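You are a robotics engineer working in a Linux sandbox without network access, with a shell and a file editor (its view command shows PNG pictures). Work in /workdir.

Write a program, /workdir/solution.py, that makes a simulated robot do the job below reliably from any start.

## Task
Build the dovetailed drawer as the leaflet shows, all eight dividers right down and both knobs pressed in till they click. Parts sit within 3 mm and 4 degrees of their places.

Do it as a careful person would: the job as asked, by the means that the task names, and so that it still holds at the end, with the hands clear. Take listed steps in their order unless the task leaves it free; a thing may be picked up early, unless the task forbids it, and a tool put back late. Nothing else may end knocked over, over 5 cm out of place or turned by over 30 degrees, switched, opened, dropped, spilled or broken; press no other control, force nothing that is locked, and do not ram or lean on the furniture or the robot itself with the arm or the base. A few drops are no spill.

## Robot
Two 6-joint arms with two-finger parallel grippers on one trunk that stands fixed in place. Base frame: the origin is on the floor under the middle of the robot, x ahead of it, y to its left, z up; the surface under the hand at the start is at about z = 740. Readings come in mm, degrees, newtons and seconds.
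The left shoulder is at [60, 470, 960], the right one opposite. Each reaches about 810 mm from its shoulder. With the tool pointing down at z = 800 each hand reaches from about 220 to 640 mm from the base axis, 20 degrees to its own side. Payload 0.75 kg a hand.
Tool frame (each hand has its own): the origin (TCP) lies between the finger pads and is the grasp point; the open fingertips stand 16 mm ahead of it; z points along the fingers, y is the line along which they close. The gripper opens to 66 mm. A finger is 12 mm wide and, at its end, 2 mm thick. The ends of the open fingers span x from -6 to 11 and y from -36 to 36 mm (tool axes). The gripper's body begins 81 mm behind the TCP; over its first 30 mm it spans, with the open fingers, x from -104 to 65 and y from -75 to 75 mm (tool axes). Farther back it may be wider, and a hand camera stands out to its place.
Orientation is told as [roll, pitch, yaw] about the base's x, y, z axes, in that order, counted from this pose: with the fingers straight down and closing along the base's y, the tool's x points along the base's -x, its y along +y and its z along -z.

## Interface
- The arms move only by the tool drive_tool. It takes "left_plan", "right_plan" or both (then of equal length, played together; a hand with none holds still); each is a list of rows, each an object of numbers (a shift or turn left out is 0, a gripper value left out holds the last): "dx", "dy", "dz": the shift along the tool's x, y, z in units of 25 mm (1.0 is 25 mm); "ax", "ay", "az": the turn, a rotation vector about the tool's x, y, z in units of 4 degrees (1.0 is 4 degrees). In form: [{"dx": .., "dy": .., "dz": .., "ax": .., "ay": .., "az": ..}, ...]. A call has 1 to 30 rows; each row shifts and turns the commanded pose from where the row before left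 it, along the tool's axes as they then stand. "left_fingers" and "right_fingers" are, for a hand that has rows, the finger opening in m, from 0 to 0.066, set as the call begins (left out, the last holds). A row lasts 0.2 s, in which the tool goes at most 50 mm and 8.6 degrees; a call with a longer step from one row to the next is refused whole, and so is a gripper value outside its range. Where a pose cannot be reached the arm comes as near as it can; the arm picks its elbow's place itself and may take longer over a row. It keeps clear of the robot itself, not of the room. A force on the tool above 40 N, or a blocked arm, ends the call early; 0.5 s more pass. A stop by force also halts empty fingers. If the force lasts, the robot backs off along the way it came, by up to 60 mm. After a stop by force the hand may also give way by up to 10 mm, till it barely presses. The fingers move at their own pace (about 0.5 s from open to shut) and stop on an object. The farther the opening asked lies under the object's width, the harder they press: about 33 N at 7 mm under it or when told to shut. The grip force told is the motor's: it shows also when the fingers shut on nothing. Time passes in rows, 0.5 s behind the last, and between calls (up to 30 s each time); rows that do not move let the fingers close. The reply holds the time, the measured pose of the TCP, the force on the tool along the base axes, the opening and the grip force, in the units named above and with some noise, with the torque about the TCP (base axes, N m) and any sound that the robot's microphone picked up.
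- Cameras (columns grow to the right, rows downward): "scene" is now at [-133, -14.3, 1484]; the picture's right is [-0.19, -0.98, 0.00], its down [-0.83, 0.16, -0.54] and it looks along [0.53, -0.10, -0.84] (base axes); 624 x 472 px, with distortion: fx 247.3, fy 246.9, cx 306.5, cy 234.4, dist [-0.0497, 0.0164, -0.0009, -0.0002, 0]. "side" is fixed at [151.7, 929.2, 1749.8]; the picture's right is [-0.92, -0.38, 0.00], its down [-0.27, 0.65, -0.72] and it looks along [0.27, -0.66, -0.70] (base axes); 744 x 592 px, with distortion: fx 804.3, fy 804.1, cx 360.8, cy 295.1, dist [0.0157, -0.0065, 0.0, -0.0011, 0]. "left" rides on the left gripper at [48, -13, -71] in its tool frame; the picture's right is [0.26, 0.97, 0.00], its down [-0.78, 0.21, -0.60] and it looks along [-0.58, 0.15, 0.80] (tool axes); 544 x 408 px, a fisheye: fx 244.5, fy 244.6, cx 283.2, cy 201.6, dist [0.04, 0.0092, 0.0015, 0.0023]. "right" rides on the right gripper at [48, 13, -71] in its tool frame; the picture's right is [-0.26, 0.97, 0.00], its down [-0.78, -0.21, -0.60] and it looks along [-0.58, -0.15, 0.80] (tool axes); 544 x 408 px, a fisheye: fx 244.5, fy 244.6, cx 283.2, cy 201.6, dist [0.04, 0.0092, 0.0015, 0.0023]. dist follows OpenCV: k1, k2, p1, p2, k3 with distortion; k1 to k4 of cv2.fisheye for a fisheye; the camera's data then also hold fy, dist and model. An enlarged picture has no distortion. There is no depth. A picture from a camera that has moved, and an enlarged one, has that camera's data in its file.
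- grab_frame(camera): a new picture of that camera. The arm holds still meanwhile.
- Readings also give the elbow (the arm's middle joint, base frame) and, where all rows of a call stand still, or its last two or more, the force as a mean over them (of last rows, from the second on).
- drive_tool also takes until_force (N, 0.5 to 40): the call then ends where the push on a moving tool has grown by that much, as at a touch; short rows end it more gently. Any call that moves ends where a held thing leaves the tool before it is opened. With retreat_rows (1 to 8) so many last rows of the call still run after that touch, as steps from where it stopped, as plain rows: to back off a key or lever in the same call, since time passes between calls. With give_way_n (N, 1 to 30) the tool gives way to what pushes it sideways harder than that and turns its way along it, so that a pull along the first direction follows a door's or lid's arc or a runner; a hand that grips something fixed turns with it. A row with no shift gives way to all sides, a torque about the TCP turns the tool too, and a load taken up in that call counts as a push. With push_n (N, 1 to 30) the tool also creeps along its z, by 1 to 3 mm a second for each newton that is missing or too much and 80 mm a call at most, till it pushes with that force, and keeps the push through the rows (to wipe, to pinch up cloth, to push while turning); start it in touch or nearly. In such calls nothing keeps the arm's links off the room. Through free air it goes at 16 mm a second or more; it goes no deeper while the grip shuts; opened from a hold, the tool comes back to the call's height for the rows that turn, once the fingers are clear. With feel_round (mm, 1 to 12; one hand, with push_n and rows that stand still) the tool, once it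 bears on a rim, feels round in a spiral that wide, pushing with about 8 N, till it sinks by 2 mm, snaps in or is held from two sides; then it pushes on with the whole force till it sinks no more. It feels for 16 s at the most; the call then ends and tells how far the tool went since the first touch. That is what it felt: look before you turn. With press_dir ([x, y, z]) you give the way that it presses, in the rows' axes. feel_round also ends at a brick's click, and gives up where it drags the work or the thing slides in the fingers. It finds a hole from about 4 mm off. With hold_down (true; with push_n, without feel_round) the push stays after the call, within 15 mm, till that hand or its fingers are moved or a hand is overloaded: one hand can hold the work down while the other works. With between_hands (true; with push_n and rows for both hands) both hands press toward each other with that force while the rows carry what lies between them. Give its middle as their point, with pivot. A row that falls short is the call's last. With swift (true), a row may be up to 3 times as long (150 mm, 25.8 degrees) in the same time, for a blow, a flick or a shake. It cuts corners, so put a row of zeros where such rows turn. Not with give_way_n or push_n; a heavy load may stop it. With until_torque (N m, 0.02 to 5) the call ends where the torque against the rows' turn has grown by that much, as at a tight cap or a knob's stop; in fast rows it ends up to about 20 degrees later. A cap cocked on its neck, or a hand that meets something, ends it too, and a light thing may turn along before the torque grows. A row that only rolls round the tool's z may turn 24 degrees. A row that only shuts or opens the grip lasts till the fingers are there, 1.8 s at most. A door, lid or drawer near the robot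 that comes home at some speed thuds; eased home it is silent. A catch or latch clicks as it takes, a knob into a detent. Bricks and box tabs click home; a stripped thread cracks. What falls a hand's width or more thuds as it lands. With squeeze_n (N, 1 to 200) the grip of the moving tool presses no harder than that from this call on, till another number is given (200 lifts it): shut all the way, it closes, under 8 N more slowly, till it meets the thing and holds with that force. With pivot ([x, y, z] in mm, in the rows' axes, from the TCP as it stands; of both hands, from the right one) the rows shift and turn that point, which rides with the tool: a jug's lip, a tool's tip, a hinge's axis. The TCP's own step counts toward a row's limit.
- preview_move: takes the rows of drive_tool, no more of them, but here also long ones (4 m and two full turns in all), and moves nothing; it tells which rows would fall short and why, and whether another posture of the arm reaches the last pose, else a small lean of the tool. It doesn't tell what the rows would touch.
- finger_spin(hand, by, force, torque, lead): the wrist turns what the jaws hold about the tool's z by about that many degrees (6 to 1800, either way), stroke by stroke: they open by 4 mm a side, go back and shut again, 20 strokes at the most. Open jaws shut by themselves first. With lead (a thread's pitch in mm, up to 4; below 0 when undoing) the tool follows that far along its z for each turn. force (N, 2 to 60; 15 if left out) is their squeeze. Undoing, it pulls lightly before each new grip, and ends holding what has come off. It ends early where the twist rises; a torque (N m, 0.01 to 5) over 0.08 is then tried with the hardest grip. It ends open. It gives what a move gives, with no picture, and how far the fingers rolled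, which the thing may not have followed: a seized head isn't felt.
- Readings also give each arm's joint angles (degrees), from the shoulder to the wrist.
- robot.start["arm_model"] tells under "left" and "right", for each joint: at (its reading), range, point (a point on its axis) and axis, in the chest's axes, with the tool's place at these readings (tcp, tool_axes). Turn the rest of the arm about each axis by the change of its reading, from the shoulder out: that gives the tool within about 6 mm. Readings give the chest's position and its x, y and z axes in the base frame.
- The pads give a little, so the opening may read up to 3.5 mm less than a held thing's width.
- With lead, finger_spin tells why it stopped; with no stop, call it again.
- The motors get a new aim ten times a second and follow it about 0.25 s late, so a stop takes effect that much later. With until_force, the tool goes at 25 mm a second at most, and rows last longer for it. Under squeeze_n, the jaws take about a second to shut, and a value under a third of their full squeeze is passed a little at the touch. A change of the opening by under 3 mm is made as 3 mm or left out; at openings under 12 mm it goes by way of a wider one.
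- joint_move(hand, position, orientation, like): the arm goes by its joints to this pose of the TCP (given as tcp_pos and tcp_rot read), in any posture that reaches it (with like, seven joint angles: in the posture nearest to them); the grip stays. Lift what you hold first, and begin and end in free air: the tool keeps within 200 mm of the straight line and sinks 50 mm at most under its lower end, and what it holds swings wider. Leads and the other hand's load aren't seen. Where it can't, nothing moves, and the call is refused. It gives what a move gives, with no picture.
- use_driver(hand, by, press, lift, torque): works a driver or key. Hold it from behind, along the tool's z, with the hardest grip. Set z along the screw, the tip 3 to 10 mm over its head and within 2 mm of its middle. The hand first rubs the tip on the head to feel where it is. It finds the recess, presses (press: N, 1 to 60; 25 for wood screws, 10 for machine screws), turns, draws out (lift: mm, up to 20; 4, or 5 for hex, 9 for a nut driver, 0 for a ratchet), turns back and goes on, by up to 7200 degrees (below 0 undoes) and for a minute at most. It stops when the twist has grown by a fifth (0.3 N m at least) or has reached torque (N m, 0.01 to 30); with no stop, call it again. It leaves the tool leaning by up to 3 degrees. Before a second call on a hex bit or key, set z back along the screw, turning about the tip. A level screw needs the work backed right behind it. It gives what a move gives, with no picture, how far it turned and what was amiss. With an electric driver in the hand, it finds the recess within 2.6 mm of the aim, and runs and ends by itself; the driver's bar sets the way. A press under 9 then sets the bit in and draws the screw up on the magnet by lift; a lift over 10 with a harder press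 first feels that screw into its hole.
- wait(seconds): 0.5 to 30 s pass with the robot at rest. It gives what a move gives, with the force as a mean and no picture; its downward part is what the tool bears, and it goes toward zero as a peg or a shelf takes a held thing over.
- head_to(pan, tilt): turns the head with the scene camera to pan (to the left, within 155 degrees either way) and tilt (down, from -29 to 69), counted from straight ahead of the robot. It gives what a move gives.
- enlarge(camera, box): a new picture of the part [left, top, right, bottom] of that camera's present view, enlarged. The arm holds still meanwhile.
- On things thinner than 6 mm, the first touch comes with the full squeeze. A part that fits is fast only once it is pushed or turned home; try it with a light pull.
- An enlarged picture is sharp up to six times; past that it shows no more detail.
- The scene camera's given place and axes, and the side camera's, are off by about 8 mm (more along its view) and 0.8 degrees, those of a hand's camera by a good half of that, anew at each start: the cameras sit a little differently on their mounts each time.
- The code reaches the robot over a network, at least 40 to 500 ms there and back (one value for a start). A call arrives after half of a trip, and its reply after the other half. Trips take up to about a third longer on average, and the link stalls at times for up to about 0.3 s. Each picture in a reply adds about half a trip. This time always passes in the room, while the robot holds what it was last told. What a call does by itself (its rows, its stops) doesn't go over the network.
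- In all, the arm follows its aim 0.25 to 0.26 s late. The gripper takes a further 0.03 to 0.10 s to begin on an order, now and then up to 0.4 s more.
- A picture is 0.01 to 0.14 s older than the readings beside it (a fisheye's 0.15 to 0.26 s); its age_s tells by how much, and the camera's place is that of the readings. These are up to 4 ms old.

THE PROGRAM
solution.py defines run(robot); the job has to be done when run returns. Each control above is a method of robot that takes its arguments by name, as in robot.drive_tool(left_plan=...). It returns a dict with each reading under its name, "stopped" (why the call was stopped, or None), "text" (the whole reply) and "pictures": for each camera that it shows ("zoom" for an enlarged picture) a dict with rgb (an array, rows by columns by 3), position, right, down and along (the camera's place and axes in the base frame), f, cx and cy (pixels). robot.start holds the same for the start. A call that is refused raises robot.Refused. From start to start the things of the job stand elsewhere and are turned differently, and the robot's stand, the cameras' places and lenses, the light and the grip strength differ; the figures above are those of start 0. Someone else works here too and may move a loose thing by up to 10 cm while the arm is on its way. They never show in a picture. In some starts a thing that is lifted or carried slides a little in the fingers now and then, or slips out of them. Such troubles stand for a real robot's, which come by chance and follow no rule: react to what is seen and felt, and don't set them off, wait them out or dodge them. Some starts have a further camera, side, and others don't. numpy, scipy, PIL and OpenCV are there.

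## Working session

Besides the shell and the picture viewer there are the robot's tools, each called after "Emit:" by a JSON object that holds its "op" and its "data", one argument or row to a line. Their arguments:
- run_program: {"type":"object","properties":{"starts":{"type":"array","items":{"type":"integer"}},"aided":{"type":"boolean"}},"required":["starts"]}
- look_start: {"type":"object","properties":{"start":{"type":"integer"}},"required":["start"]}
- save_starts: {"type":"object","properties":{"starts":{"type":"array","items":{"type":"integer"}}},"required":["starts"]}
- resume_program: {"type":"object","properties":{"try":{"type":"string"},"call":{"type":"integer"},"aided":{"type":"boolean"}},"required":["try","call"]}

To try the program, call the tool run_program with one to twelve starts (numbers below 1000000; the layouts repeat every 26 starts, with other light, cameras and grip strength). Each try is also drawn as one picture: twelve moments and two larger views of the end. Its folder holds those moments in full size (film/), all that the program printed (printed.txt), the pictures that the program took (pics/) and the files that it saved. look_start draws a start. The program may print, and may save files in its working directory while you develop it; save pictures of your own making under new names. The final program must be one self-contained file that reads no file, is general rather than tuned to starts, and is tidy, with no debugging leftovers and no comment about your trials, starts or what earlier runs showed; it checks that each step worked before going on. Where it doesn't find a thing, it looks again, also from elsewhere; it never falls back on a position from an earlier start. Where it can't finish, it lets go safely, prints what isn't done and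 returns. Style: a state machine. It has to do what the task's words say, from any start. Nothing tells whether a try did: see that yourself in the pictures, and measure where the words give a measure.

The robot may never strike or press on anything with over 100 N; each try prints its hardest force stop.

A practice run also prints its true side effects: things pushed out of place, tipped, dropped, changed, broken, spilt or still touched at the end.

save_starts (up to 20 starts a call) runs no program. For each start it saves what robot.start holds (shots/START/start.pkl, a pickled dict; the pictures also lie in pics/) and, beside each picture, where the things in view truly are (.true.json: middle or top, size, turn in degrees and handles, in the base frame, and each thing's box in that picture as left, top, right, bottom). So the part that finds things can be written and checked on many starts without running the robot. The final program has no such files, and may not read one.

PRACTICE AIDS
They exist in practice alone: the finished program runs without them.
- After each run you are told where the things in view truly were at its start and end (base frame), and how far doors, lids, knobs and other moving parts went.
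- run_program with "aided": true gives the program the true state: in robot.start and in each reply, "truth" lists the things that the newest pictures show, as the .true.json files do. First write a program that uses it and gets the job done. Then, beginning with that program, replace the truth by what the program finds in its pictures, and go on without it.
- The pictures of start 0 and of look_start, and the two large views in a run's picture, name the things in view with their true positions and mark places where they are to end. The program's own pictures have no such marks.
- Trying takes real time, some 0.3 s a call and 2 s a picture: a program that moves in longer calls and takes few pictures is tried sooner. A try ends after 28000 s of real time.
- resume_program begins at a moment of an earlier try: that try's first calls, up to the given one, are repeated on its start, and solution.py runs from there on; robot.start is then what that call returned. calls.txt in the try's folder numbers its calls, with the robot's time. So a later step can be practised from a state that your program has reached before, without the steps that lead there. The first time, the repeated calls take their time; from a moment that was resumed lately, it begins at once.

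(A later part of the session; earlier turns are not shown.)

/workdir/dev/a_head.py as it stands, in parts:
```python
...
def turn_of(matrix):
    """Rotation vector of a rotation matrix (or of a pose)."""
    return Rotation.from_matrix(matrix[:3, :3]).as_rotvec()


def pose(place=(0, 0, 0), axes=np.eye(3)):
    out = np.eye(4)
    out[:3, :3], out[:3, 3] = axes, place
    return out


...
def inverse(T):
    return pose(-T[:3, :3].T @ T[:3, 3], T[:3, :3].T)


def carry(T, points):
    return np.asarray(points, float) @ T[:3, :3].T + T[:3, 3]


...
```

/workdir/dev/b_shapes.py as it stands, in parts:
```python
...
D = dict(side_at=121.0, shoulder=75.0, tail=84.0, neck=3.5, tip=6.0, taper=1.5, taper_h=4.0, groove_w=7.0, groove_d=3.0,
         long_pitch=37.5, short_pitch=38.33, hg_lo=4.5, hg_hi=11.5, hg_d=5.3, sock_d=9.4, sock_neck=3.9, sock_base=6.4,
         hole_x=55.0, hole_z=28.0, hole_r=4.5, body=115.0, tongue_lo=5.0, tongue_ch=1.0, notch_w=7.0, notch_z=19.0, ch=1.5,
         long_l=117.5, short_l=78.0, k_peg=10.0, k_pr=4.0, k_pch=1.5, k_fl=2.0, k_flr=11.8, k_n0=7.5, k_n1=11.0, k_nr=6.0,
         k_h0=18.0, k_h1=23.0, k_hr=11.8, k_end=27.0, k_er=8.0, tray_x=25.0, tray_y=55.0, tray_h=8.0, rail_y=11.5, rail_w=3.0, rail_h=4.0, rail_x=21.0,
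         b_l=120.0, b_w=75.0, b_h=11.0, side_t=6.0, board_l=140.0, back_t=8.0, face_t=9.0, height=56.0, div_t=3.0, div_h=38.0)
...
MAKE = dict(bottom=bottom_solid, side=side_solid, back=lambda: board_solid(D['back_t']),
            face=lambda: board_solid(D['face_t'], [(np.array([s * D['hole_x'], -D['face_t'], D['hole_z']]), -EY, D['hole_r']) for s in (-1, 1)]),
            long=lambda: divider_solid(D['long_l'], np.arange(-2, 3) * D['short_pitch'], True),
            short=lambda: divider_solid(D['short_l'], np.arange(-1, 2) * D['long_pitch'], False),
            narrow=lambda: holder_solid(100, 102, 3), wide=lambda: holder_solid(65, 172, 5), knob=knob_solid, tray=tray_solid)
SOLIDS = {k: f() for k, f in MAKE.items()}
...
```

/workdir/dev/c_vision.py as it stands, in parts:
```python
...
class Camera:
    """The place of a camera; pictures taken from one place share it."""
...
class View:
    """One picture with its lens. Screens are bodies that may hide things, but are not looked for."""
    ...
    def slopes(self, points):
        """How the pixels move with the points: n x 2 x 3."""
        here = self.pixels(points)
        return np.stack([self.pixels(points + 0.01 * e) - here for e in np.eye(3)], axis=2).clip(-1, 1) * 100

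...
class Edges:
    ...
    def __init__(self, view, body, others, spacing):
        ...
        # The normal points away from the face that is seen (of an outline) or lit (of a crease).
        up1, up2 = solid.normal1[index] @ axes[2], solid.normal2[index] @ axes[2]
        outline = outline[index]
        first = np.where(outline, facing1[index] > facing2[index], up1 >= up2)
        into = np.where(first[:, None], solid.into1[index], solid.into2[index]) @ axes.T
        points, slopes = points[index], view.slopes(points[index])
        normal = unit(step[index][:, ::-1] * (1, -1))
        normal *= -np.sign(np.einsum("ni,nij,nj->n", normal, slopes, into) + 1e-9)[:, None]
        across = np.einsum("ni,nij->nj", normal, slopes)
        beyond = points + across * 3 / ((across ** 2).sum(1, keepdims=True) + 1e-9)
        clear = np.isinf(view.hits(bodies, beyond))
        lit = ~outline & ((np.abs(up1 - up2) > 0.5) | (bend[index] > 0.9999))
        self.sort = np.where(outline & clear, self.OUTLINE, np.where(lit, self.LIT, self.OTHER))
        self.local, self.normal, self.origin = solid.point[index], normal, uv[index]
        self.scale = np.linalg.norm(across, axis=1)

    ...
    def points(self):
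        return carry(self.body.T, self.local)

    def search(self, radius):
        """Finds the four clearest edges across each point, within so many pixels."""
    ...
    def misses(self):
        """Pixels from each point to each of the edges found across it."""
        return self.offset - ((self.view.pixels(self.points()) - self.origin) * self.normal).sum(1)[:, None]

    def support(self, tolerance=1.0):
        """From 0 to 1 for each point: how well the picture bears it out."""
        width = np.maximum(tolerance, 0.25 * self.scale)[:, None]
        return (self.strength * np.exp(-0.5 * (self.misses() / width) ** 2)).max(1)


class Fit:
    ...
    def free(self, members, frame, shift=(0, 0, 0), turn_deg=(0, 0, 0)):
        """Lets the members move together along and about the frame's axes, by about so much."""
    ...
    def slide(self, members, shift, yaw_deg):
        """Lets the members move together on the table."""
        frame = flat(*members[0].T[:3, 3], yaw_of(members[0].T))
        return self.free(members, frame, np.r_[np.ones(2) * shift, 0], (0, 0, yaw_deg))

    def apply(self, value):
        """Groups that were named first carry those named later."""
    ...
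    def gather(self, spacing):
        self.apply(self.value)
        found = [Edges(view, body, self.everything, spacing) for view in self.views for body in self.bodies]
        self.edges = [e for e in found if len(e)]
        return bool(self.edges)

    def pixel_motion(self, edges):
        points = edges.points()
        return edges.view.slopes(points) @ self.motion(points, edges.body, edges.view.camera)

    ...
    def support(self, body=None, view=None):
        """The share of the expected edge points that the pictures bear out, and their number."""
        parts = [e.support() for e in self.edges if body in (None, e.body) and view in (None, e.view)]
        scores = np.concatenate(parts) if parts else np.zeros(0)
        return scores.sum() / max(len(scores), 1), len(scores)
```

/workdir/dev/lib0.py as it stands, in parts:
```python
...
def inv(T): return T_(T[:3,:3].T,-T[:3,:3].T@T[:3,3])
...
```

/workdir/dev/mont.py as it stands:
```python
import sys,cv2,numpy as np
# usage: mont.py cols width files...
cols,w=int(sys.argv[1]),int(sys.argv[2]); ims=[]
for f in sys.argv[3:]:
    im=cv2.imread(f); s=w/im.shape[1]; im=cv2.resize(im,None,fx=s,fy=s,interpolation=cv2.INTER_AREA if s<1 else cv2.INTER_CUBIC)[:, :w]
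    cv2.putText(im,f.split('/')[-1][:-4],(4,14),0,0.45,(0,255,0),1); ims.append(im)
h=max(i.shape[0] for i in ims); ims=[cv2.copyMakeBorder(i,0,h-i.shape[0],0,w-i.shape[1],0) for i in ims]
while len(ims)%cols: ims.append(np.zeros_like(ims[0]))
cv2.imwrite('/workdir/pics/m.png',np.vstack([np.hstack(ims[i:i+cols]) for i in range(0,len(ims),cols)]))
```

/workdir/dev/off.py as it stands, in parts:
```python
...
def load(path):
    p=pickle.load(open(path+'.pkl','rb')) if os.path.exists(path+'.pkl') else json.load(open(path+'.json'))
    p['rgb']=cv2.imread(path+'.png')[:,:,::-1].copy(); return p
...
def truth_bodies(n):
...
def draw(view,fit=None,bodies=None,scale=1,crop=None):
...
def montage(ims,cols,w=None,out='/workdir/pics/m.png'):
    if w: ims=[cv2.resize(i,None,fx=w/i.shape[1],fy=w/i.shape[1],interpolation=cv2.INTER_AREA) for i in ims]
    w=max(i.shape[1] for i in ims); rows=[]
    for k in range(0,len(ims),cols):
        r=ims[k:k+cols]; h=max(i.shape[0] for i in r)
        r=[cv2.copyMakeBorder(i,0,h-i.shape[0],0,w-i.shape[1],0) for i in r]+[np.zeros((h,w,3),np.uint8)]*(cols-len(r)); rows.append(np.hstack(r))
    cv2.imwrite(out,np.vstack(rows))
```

```bash
cd /workdir; python dev/mont.py 2 900 runs/005_start0/leafA.png runs/005_start0/leafB.png runs/005_start0/leafC.png runs/005_start0/leafD.png; cp pics/m.png pics/leaf.png; python dev/mont.py 2 900 start0/pics/000_scene.png start0/pics/000_side.png start0/pics/000_left.png start0/pics/000_right.png
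```

```text
(no output)
```

View /workdir/pics/m.png

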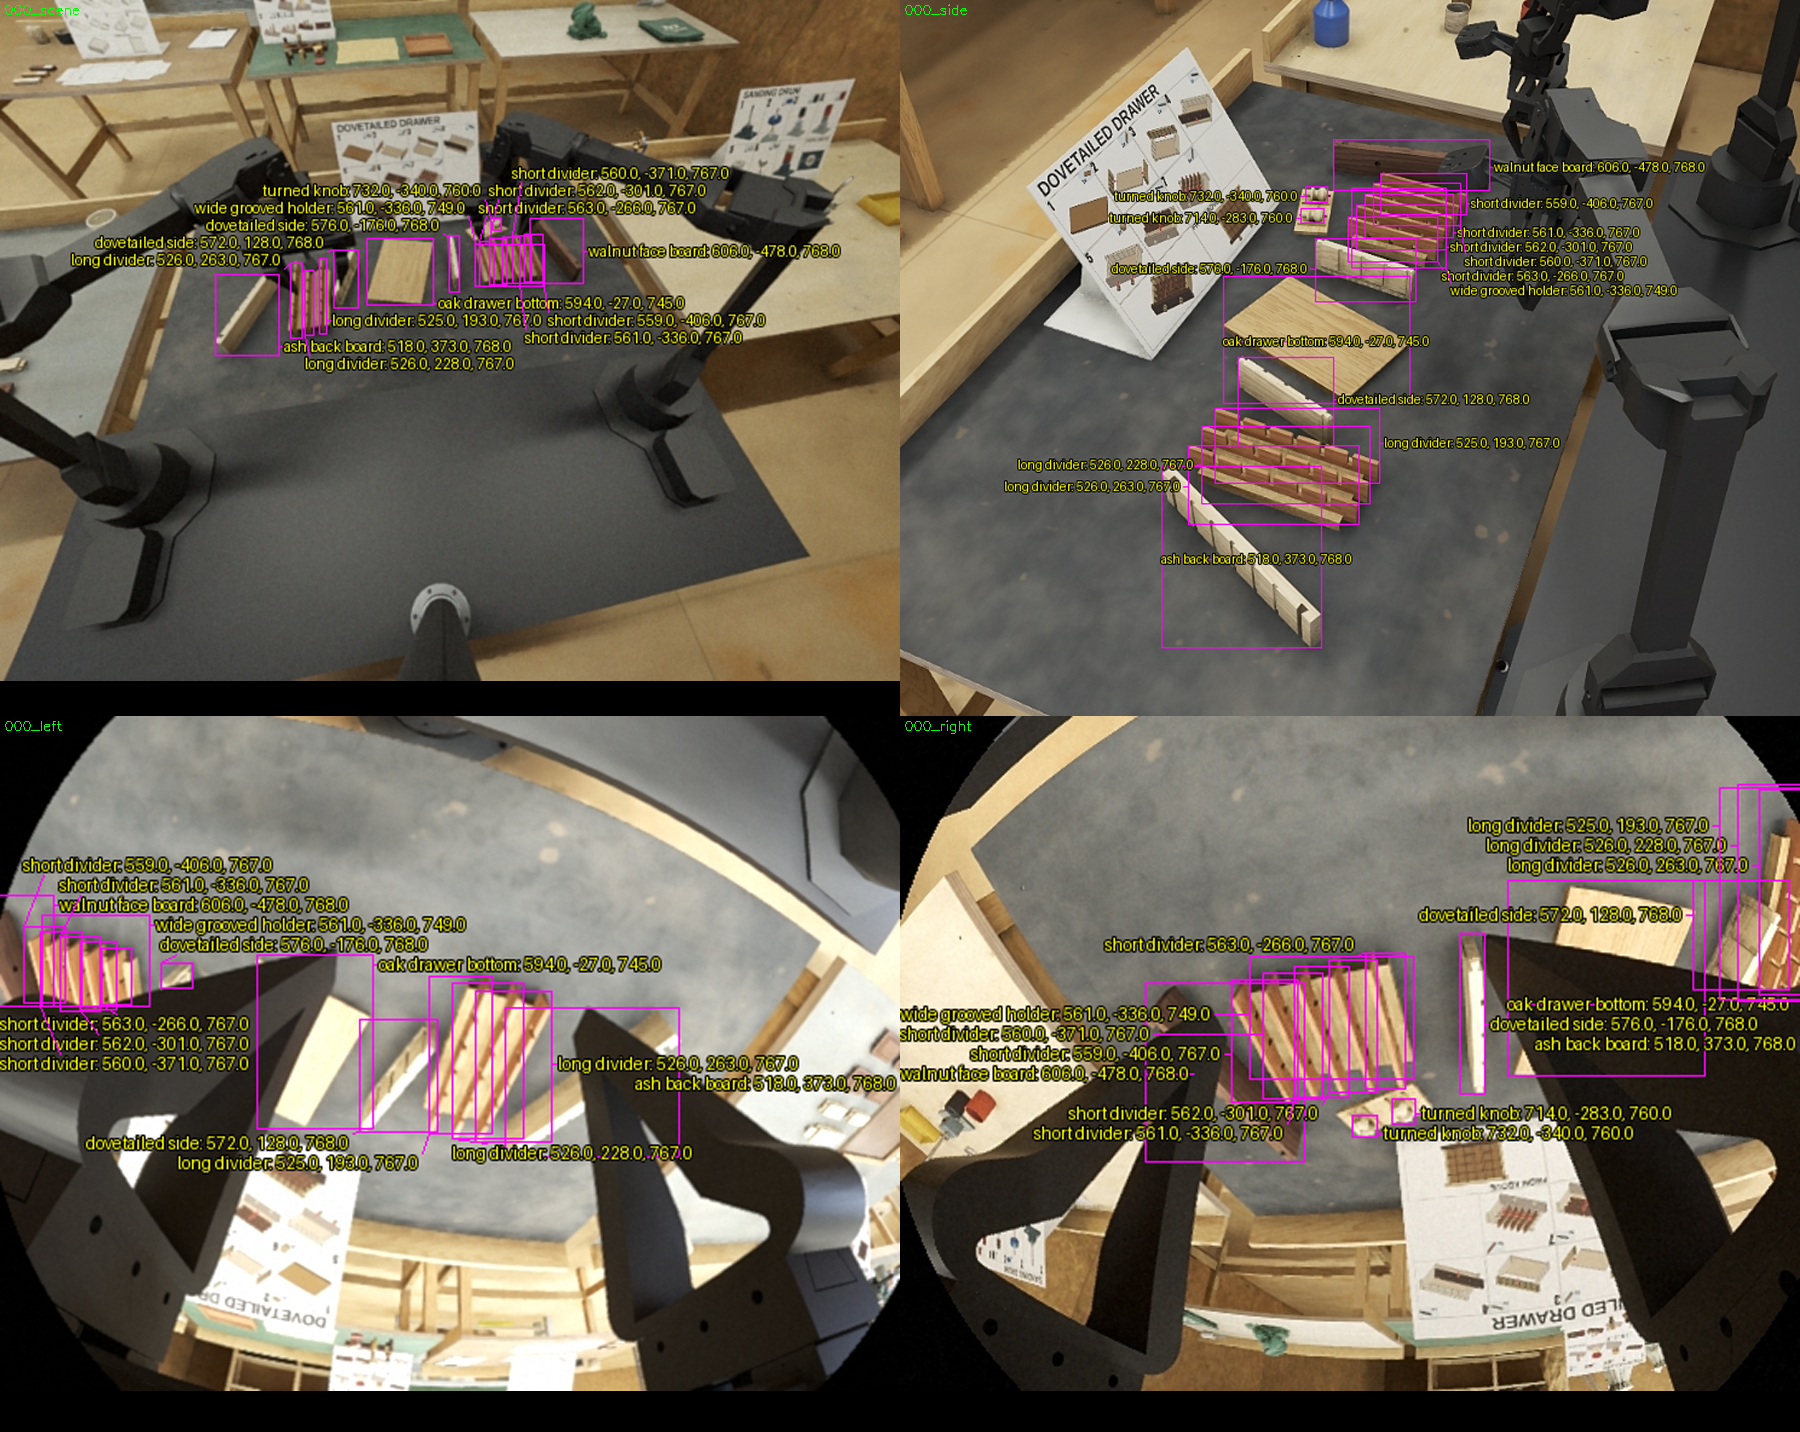

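View /workdir/pics/leaf.png

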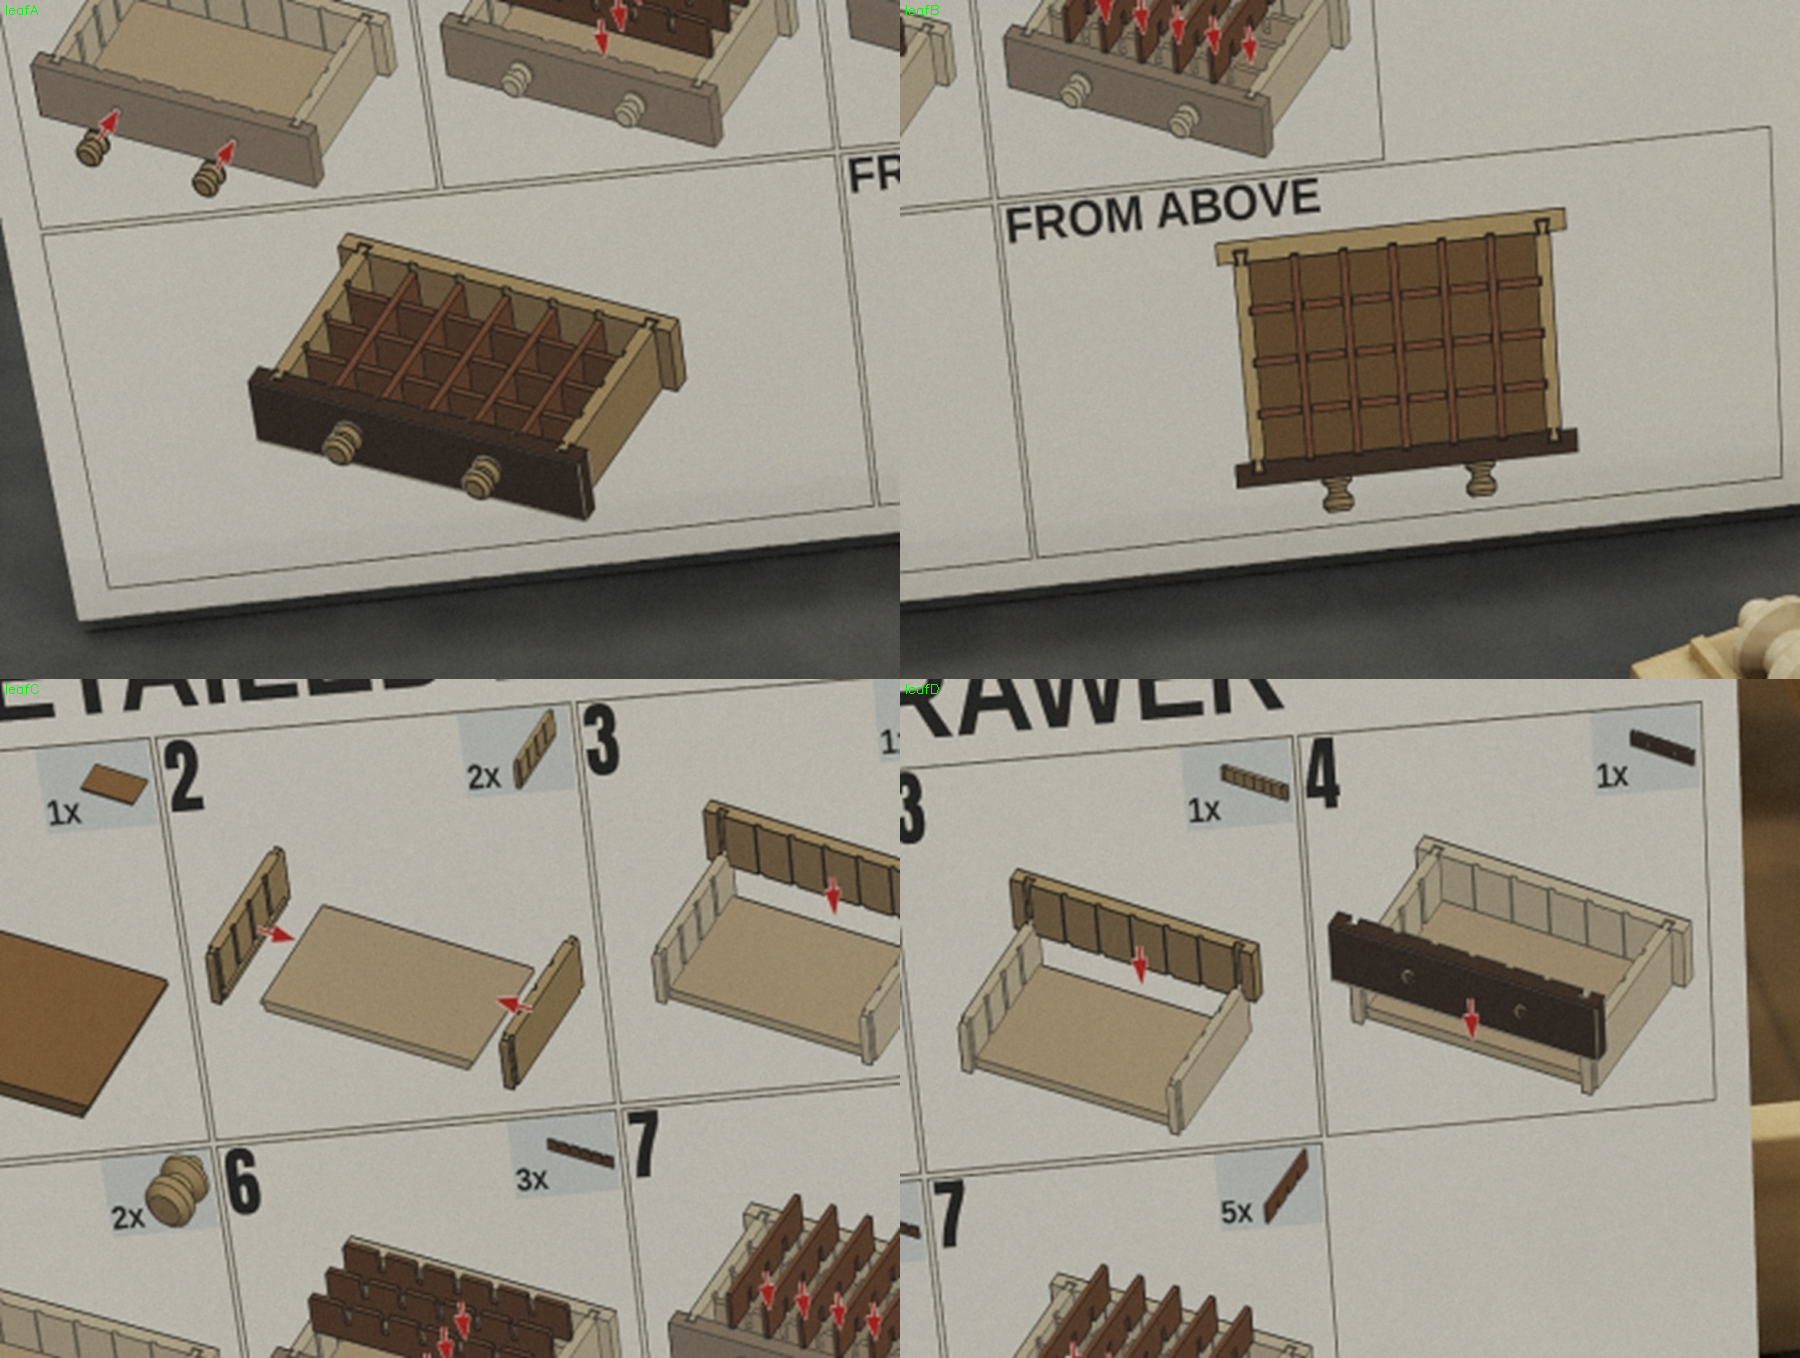

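```bash
cd /workdir; python dev/mont.py 4 480 runs/006_start0/{back_end_z6,back_top_z3,face_end_z6,face_front_z2,long_all_z5,side_end_z6,side_end_z3}.png runs/010_start4/{bot_a_z6,bot_b_z6,knob_b_z6,knob_a_z2,short_b_z6,sideR_end_z6,sideR_end_z3,sideL_in_z2,sideR_in2_z2}.png
```

```text
(no output)
```

View /workdir/pics/m.png

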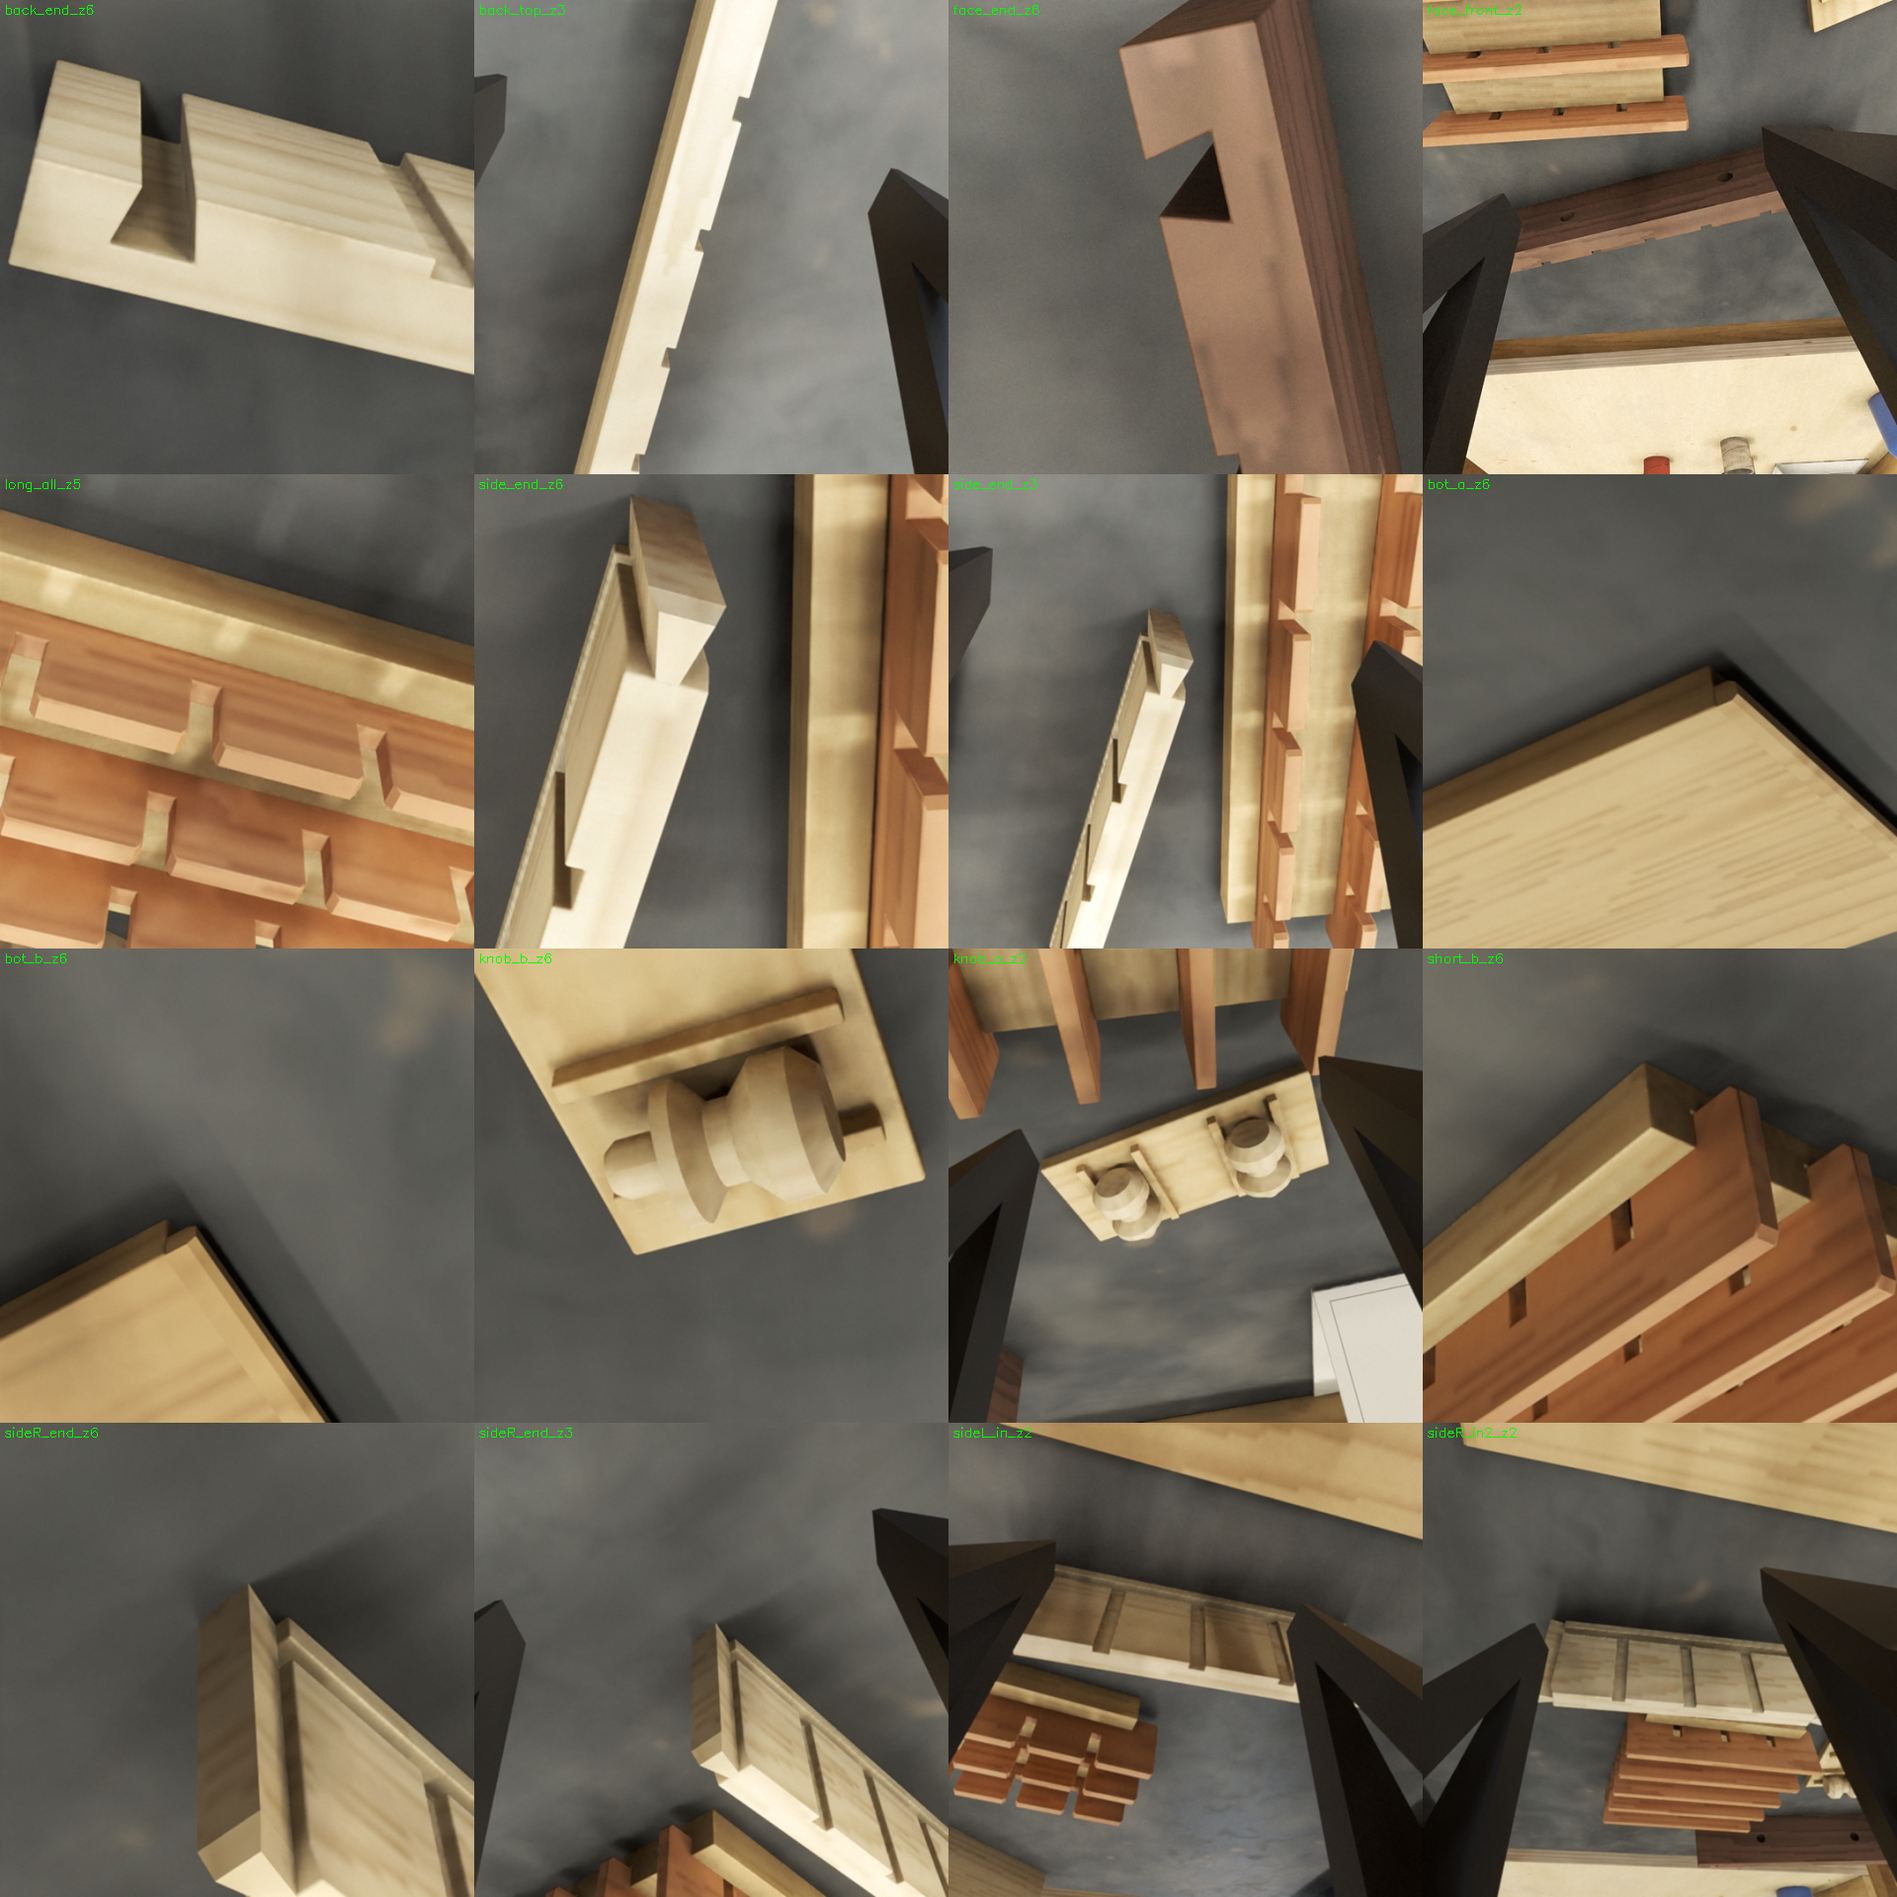

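```bash
cd /workdir; cat > dev/fitdims.py <<'EOF'
exec(open('/workdir/dev/off.py').read())
from scipy.spatial import cKDTree
cams=pickle.load(open('/tmp/cams.pkl','rb'))
fits=[];names={}
for run,n in(('006_start0',0),('010_start4',4)):
    B=truth_bodies(n); views=[];C={}
    for f in sorted(glob.glob(f'runs/{run}/*.pkl')):
        nm=f[:-4]; base=nm.split('_z')[0]
        if base not in cams: continue
        p=load(nm)
        if base not in C: C[base]=(Camera(cams[base].copy()),p['tcp'] if 'tcp' in p else None)
        v=View(p,C[base][0]); views.append(v); names[v]=nm.split('/')[-1]
    F=Fit(views,B)
    for cam,tcp in C.values(): F.free([cam],pose(carry(cam.T,(0,0,120))),3,1.5)
    for b in B:
        if b.kind=='knob': F.free([b],b.T,(4,2,2),(20,3,5))
        elif b.kind in('long','short'): F.free([b],b.T,(2,1,.05),(1,0,.5))
        elif b.kind in('tray',): F.slide([b],3,2)
        else: F.slide([b],1,.6)
    fits.append(F)
fixed=set('b_l b_w b_h side_t board_l back_t face_t height div_t div_h side_at tail'.split())
import sys
if 'all' in sys.argv: fixed=set(['height','side_at'])
keys=[k for k in D if k not in fixed]; D0=dict(D)
def derivs():
    out={k:{} for k in SOLIDS}
    import inspect
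    for key in keys:
        D[key]+=0.02
        for kind in SOLIDS:
            if (key,kind) in dead: continue
            S=MAKE[kind](); d,i=cKDTree(S.point).query(SOLIDS[kind].point)
            dv=(S.point[i]-SOLIDS[kind].point)/0.02; dv[d>0.07]=0
            if np.abs(dv).max()>1e-3: out[kind][key]=dv
            else: dead.add((key,kind))
        D[key]-=0.02
    return out
dead=set()
for it,width in enumerate((10,8,6,4,3,2,1.5,1,1)):
    for k in SOLIDS: SOLIDS[k]=MAKE[k]()
    for F in fits:
        for b in F.bodies: b.solid=SOLIDS[b.kind]
    dv=derivs(); trees={k:cKDTree(s.point) for k,s in SOLIDS.items()}
    items=[];off=len(keys)
    for F in fits:
        F.gather(5); F.off=off; off+=len(F.sigma)
        for e in F.edges:
            w=width if e.view.model!='fisheye' else min(width,2)
            w=w*min(1,e.view.focal[0]/1000) if w>1.5 else w
            w=max(w,.8); e.w=w
            e.search(int(2.5*w+3))
            Jp=np.einsum("ni,nij->nj",e.normal,F.pixel_motion(e))*F.sigma
            ac=np.einsum('ni,nij->nj',e.normal,e.view.slopes(e.points()))@e.body.T[:3,:3]
            idx=trees[e.body.kind].query(e.local)[1]
            Jd=np.zeros((len(e),len(keys)))
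            for key,d in dv[e.body.kind].items(): Jd[:,keys.index(key)]=(ac*d[idx]).sum(1)*2
            items.append((F,e,Jp,Jd,e.misses()))
    x=np.zeros(off); x0=np.concatenate([[(D[k]-D0[k])/2 for k in keys]]+[F.value/F.sigma for F in fits])
    for _ in range(6):
        N=np.eye(off); g=-(x0+x)
        for F,e,Jp,Jd,m0 in items:
            cols=np.r_[np.arange(len(keys)),F.off+np.arange(len(F.sigma))]; J=np.c_[Jd,Jp]
            use=np.abs(J).max(0)>0; cols=cols[use]; J=J[:,use]
            miss=m0-(J@x[cols])[:,None]; r=np.maximum(e.w,.12*e.scale)
            odds=e.strength*np.exp(-.5*(miss/r[:,None])**2); odds/=odds.sum(1,keepdims=True)+.15
            t=.3/r**2
            N[np.ix_(cols,cols)]+=(J.T*(t*odds.sum(1)))@J; g[cols]+=J.T@(t*(odds*miss).sum(1))
        x+=np.linalg.solve(N,g)
    for i,k in enumerate(keys): D[k]+=2*x[i]
    for F in fits: F.apply(F.value+x[F.off:F.off+len(F.sigma)]*F.sigma)
    print(width,['%.3f %d'%F.support() for F in fits],flush=True)
sd=np.sqrt(np.diag(np.linalg.inv(N)))*2
print(', '.join('%s=%.2f(%.2f)'%(k,D[k],sd[i]) for i,k in enumerate(keys)))
print({k:round(v,2) for k,v in D.items()})
for F in fits:
    for b in F.bodies:
        if b.kind=='knob': 
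            t=[t for t in F.bodies if t.kind=='tray'][0]; R=inverse(t.T)@b.T; print('knob',R[:3,3],turn_of(R)/DEG)
ims={names[v]:draw(v,F) for F in fits for v in F.views}
pickle.dump(ims,open('/tmp/ims.pkl','wb'))
pickle.dump({names[v]:v.camera.T for F in fits for v in F.views},open('/tmp/cams2.pkl','wb'))
montage([ims[k] for k in 'back_end_z6 face_end_z6 face_front_z2 long_all_z5 side_end_z6 bot_a_z6 bot_b_z6 knob_b_z6 knob_a_z2 short_b_z6 sideR_end_z6 sideL_in_z2'.split()],4,480)
EOF
ls /tmp/cams.pkl; sed -i 's/long_pitch=37.5/long_pitch=36.5/' dev/b_shapes.py; time python dev/fitdims.py
```

```text
/tmp/cams.pkl
10 ['0.540 27575', '0.480 24700']
8 ['0.598 27712', '0.559 25107']
6 ['0.611 27373', '0.576 24581']
4 ['0.621 27391', '0.599 24548']
3 ['0.628 27344', '0.608 24469']
2 ['0.630 27464', '0.612 24564']
1.5 ['0.630 27396', '0.612 24471']
1 ['0.631 27436', '0.614 24606']
1 ['0.631 27419', '0.614 24673']
shoulder=74.94(0.04), neck=3.37(0.08), tip=5.54(0.03), taper=1.39(0.07), taper_h=4.97(0.48), groove_w=7.00(0.06), groove_d=2.98(0.05), long_pitch=39.02(0.04), short_pitch=39.36(0.02), hg_lo=0.21(0.09), hg_hi=11.63(0.08), hg_d=5.30(2.00), sock_d=9.42(0.05), sock_neck=3.83(0.03), sock_base=6.21(0.08), hole_x=58.70(0.37), hole_z=28.93(0.34), hole_r=4.94(0.25), body=120.23(0.09), tongue_lo=5.00(2.00), tongue_ch=1.00(2.00), notch_w=6.86(0.04), notch_z=18.50(0.06), ch=1.44(0.04), long_l=117.67(0.13), short_l=77.89(0.04), k_peg=14.70(0.20), k_pr=4.94(0.08), k_pch=5.08(0.23), k_fl=3.10(0.09), k_flr=12.10(0.07), k_n0=7.00(0.25), k_n1=11.12(0.22), k_nr=7.01(0.09), k_h0=15.91(0.11), k_h1=22.08(0.10), k_hr=12.07(0.06), k_end=26.10(0.10), k_er=8.02(0.12), tray_x=27.85(0.04), tray_y=60.02(0.07), tray_h=7.67(0.10), rail_y=12.85(0.04), rail_w=3.82(0.06), rail_h=5.33(0.10), rail_x=23.93(0.06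)
{'side_at': 121.0, 'shoulder': np.float64(74.94), 'tail': 84.0, 'neck': np.float64(3.37), 'tip': np.float64(5.54), 'taper': np.float64(1.39), 'taper_h': np.float64(4.97), 'groove_w': np.float64(7.0), 'groove_d': np.float64(2.98), 'long_pitch': np.float64(39.02), 'short_pitch': np.float64(39.36), 'hg_lo': np.float64(0.21), 'hg_hi': np.float64(11.63), 'hg_d': np.float64(5.3), 'sock_d': np.float64(9.42), 'sock_neck': np.float64(3.83), 'sock_base': np.float64(6.21), 'hole_x': np.float64(58.7), 'hole_z': np.float64(28.93), 'hole_r': np.float64(4.94), 'body': np.float64(120.23), 'tongue_lo': np.float64(5.0), 'tongue_ch': np.float64(1.0), 'notch_w': np.float64(6.86), 'notch_z': np.float64(18.5), 'ch': np.float64(1.44), 'long_l': np.float64(117.67), 'short_l': np.float64(77.89), 'k_peg': np.float64(14.7), 'k_pr': np.float64(4.94), 'k_pch': np.float64(5.08), 'k_fl': np.float64(3.1), 'k_flr': np.float64(12.1), 'k_n0': np.float64(7.0), 'k_n1': np.float64(11.12), 'k_nr': np.float64(7.01), 'k_h0': np.float64(15.91), 'k_h1': np.float64(22.08), 'k_hr': np.float64(12.07), 'k_end': np.float64(26.1), 'k_er': np.float64(8.02), 'tray_x': np.float64(27.85), 'tray_y': np.float64(60.02), 'tray_h': np.float64(7.67), 'rail_y': np.float64(12.85), 'rail_w': np.float64(3.82), 'rail_h': np.float64(5.33), 'rail_x': np.float64(23.93), 'b_l': 120.0, 'b_w': 75.0, 'b_h': 11.0, 'side_t': 6.0, 'board_l': 140.0, 'back_t': 8.0, 'face_t': 9.0, 'height': 56.0, 'div_t': 3.0, 'div_h': 38.0}
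knob [  7.80 -30.02  20.10] [-1.24 -0.42  0.74]
knob [  7.53  29.89  20.04] [ 1.48  0.27  0.53]
knob [  7.91 -30.10  20.05] [ 3.50 -0.18 -0.03]
knob [  8.05  29.94  20.01] [ 7.58 -0.13 -0.13]
real	0m58.560s
user	1m26.541s
sys	0m0.369s
```

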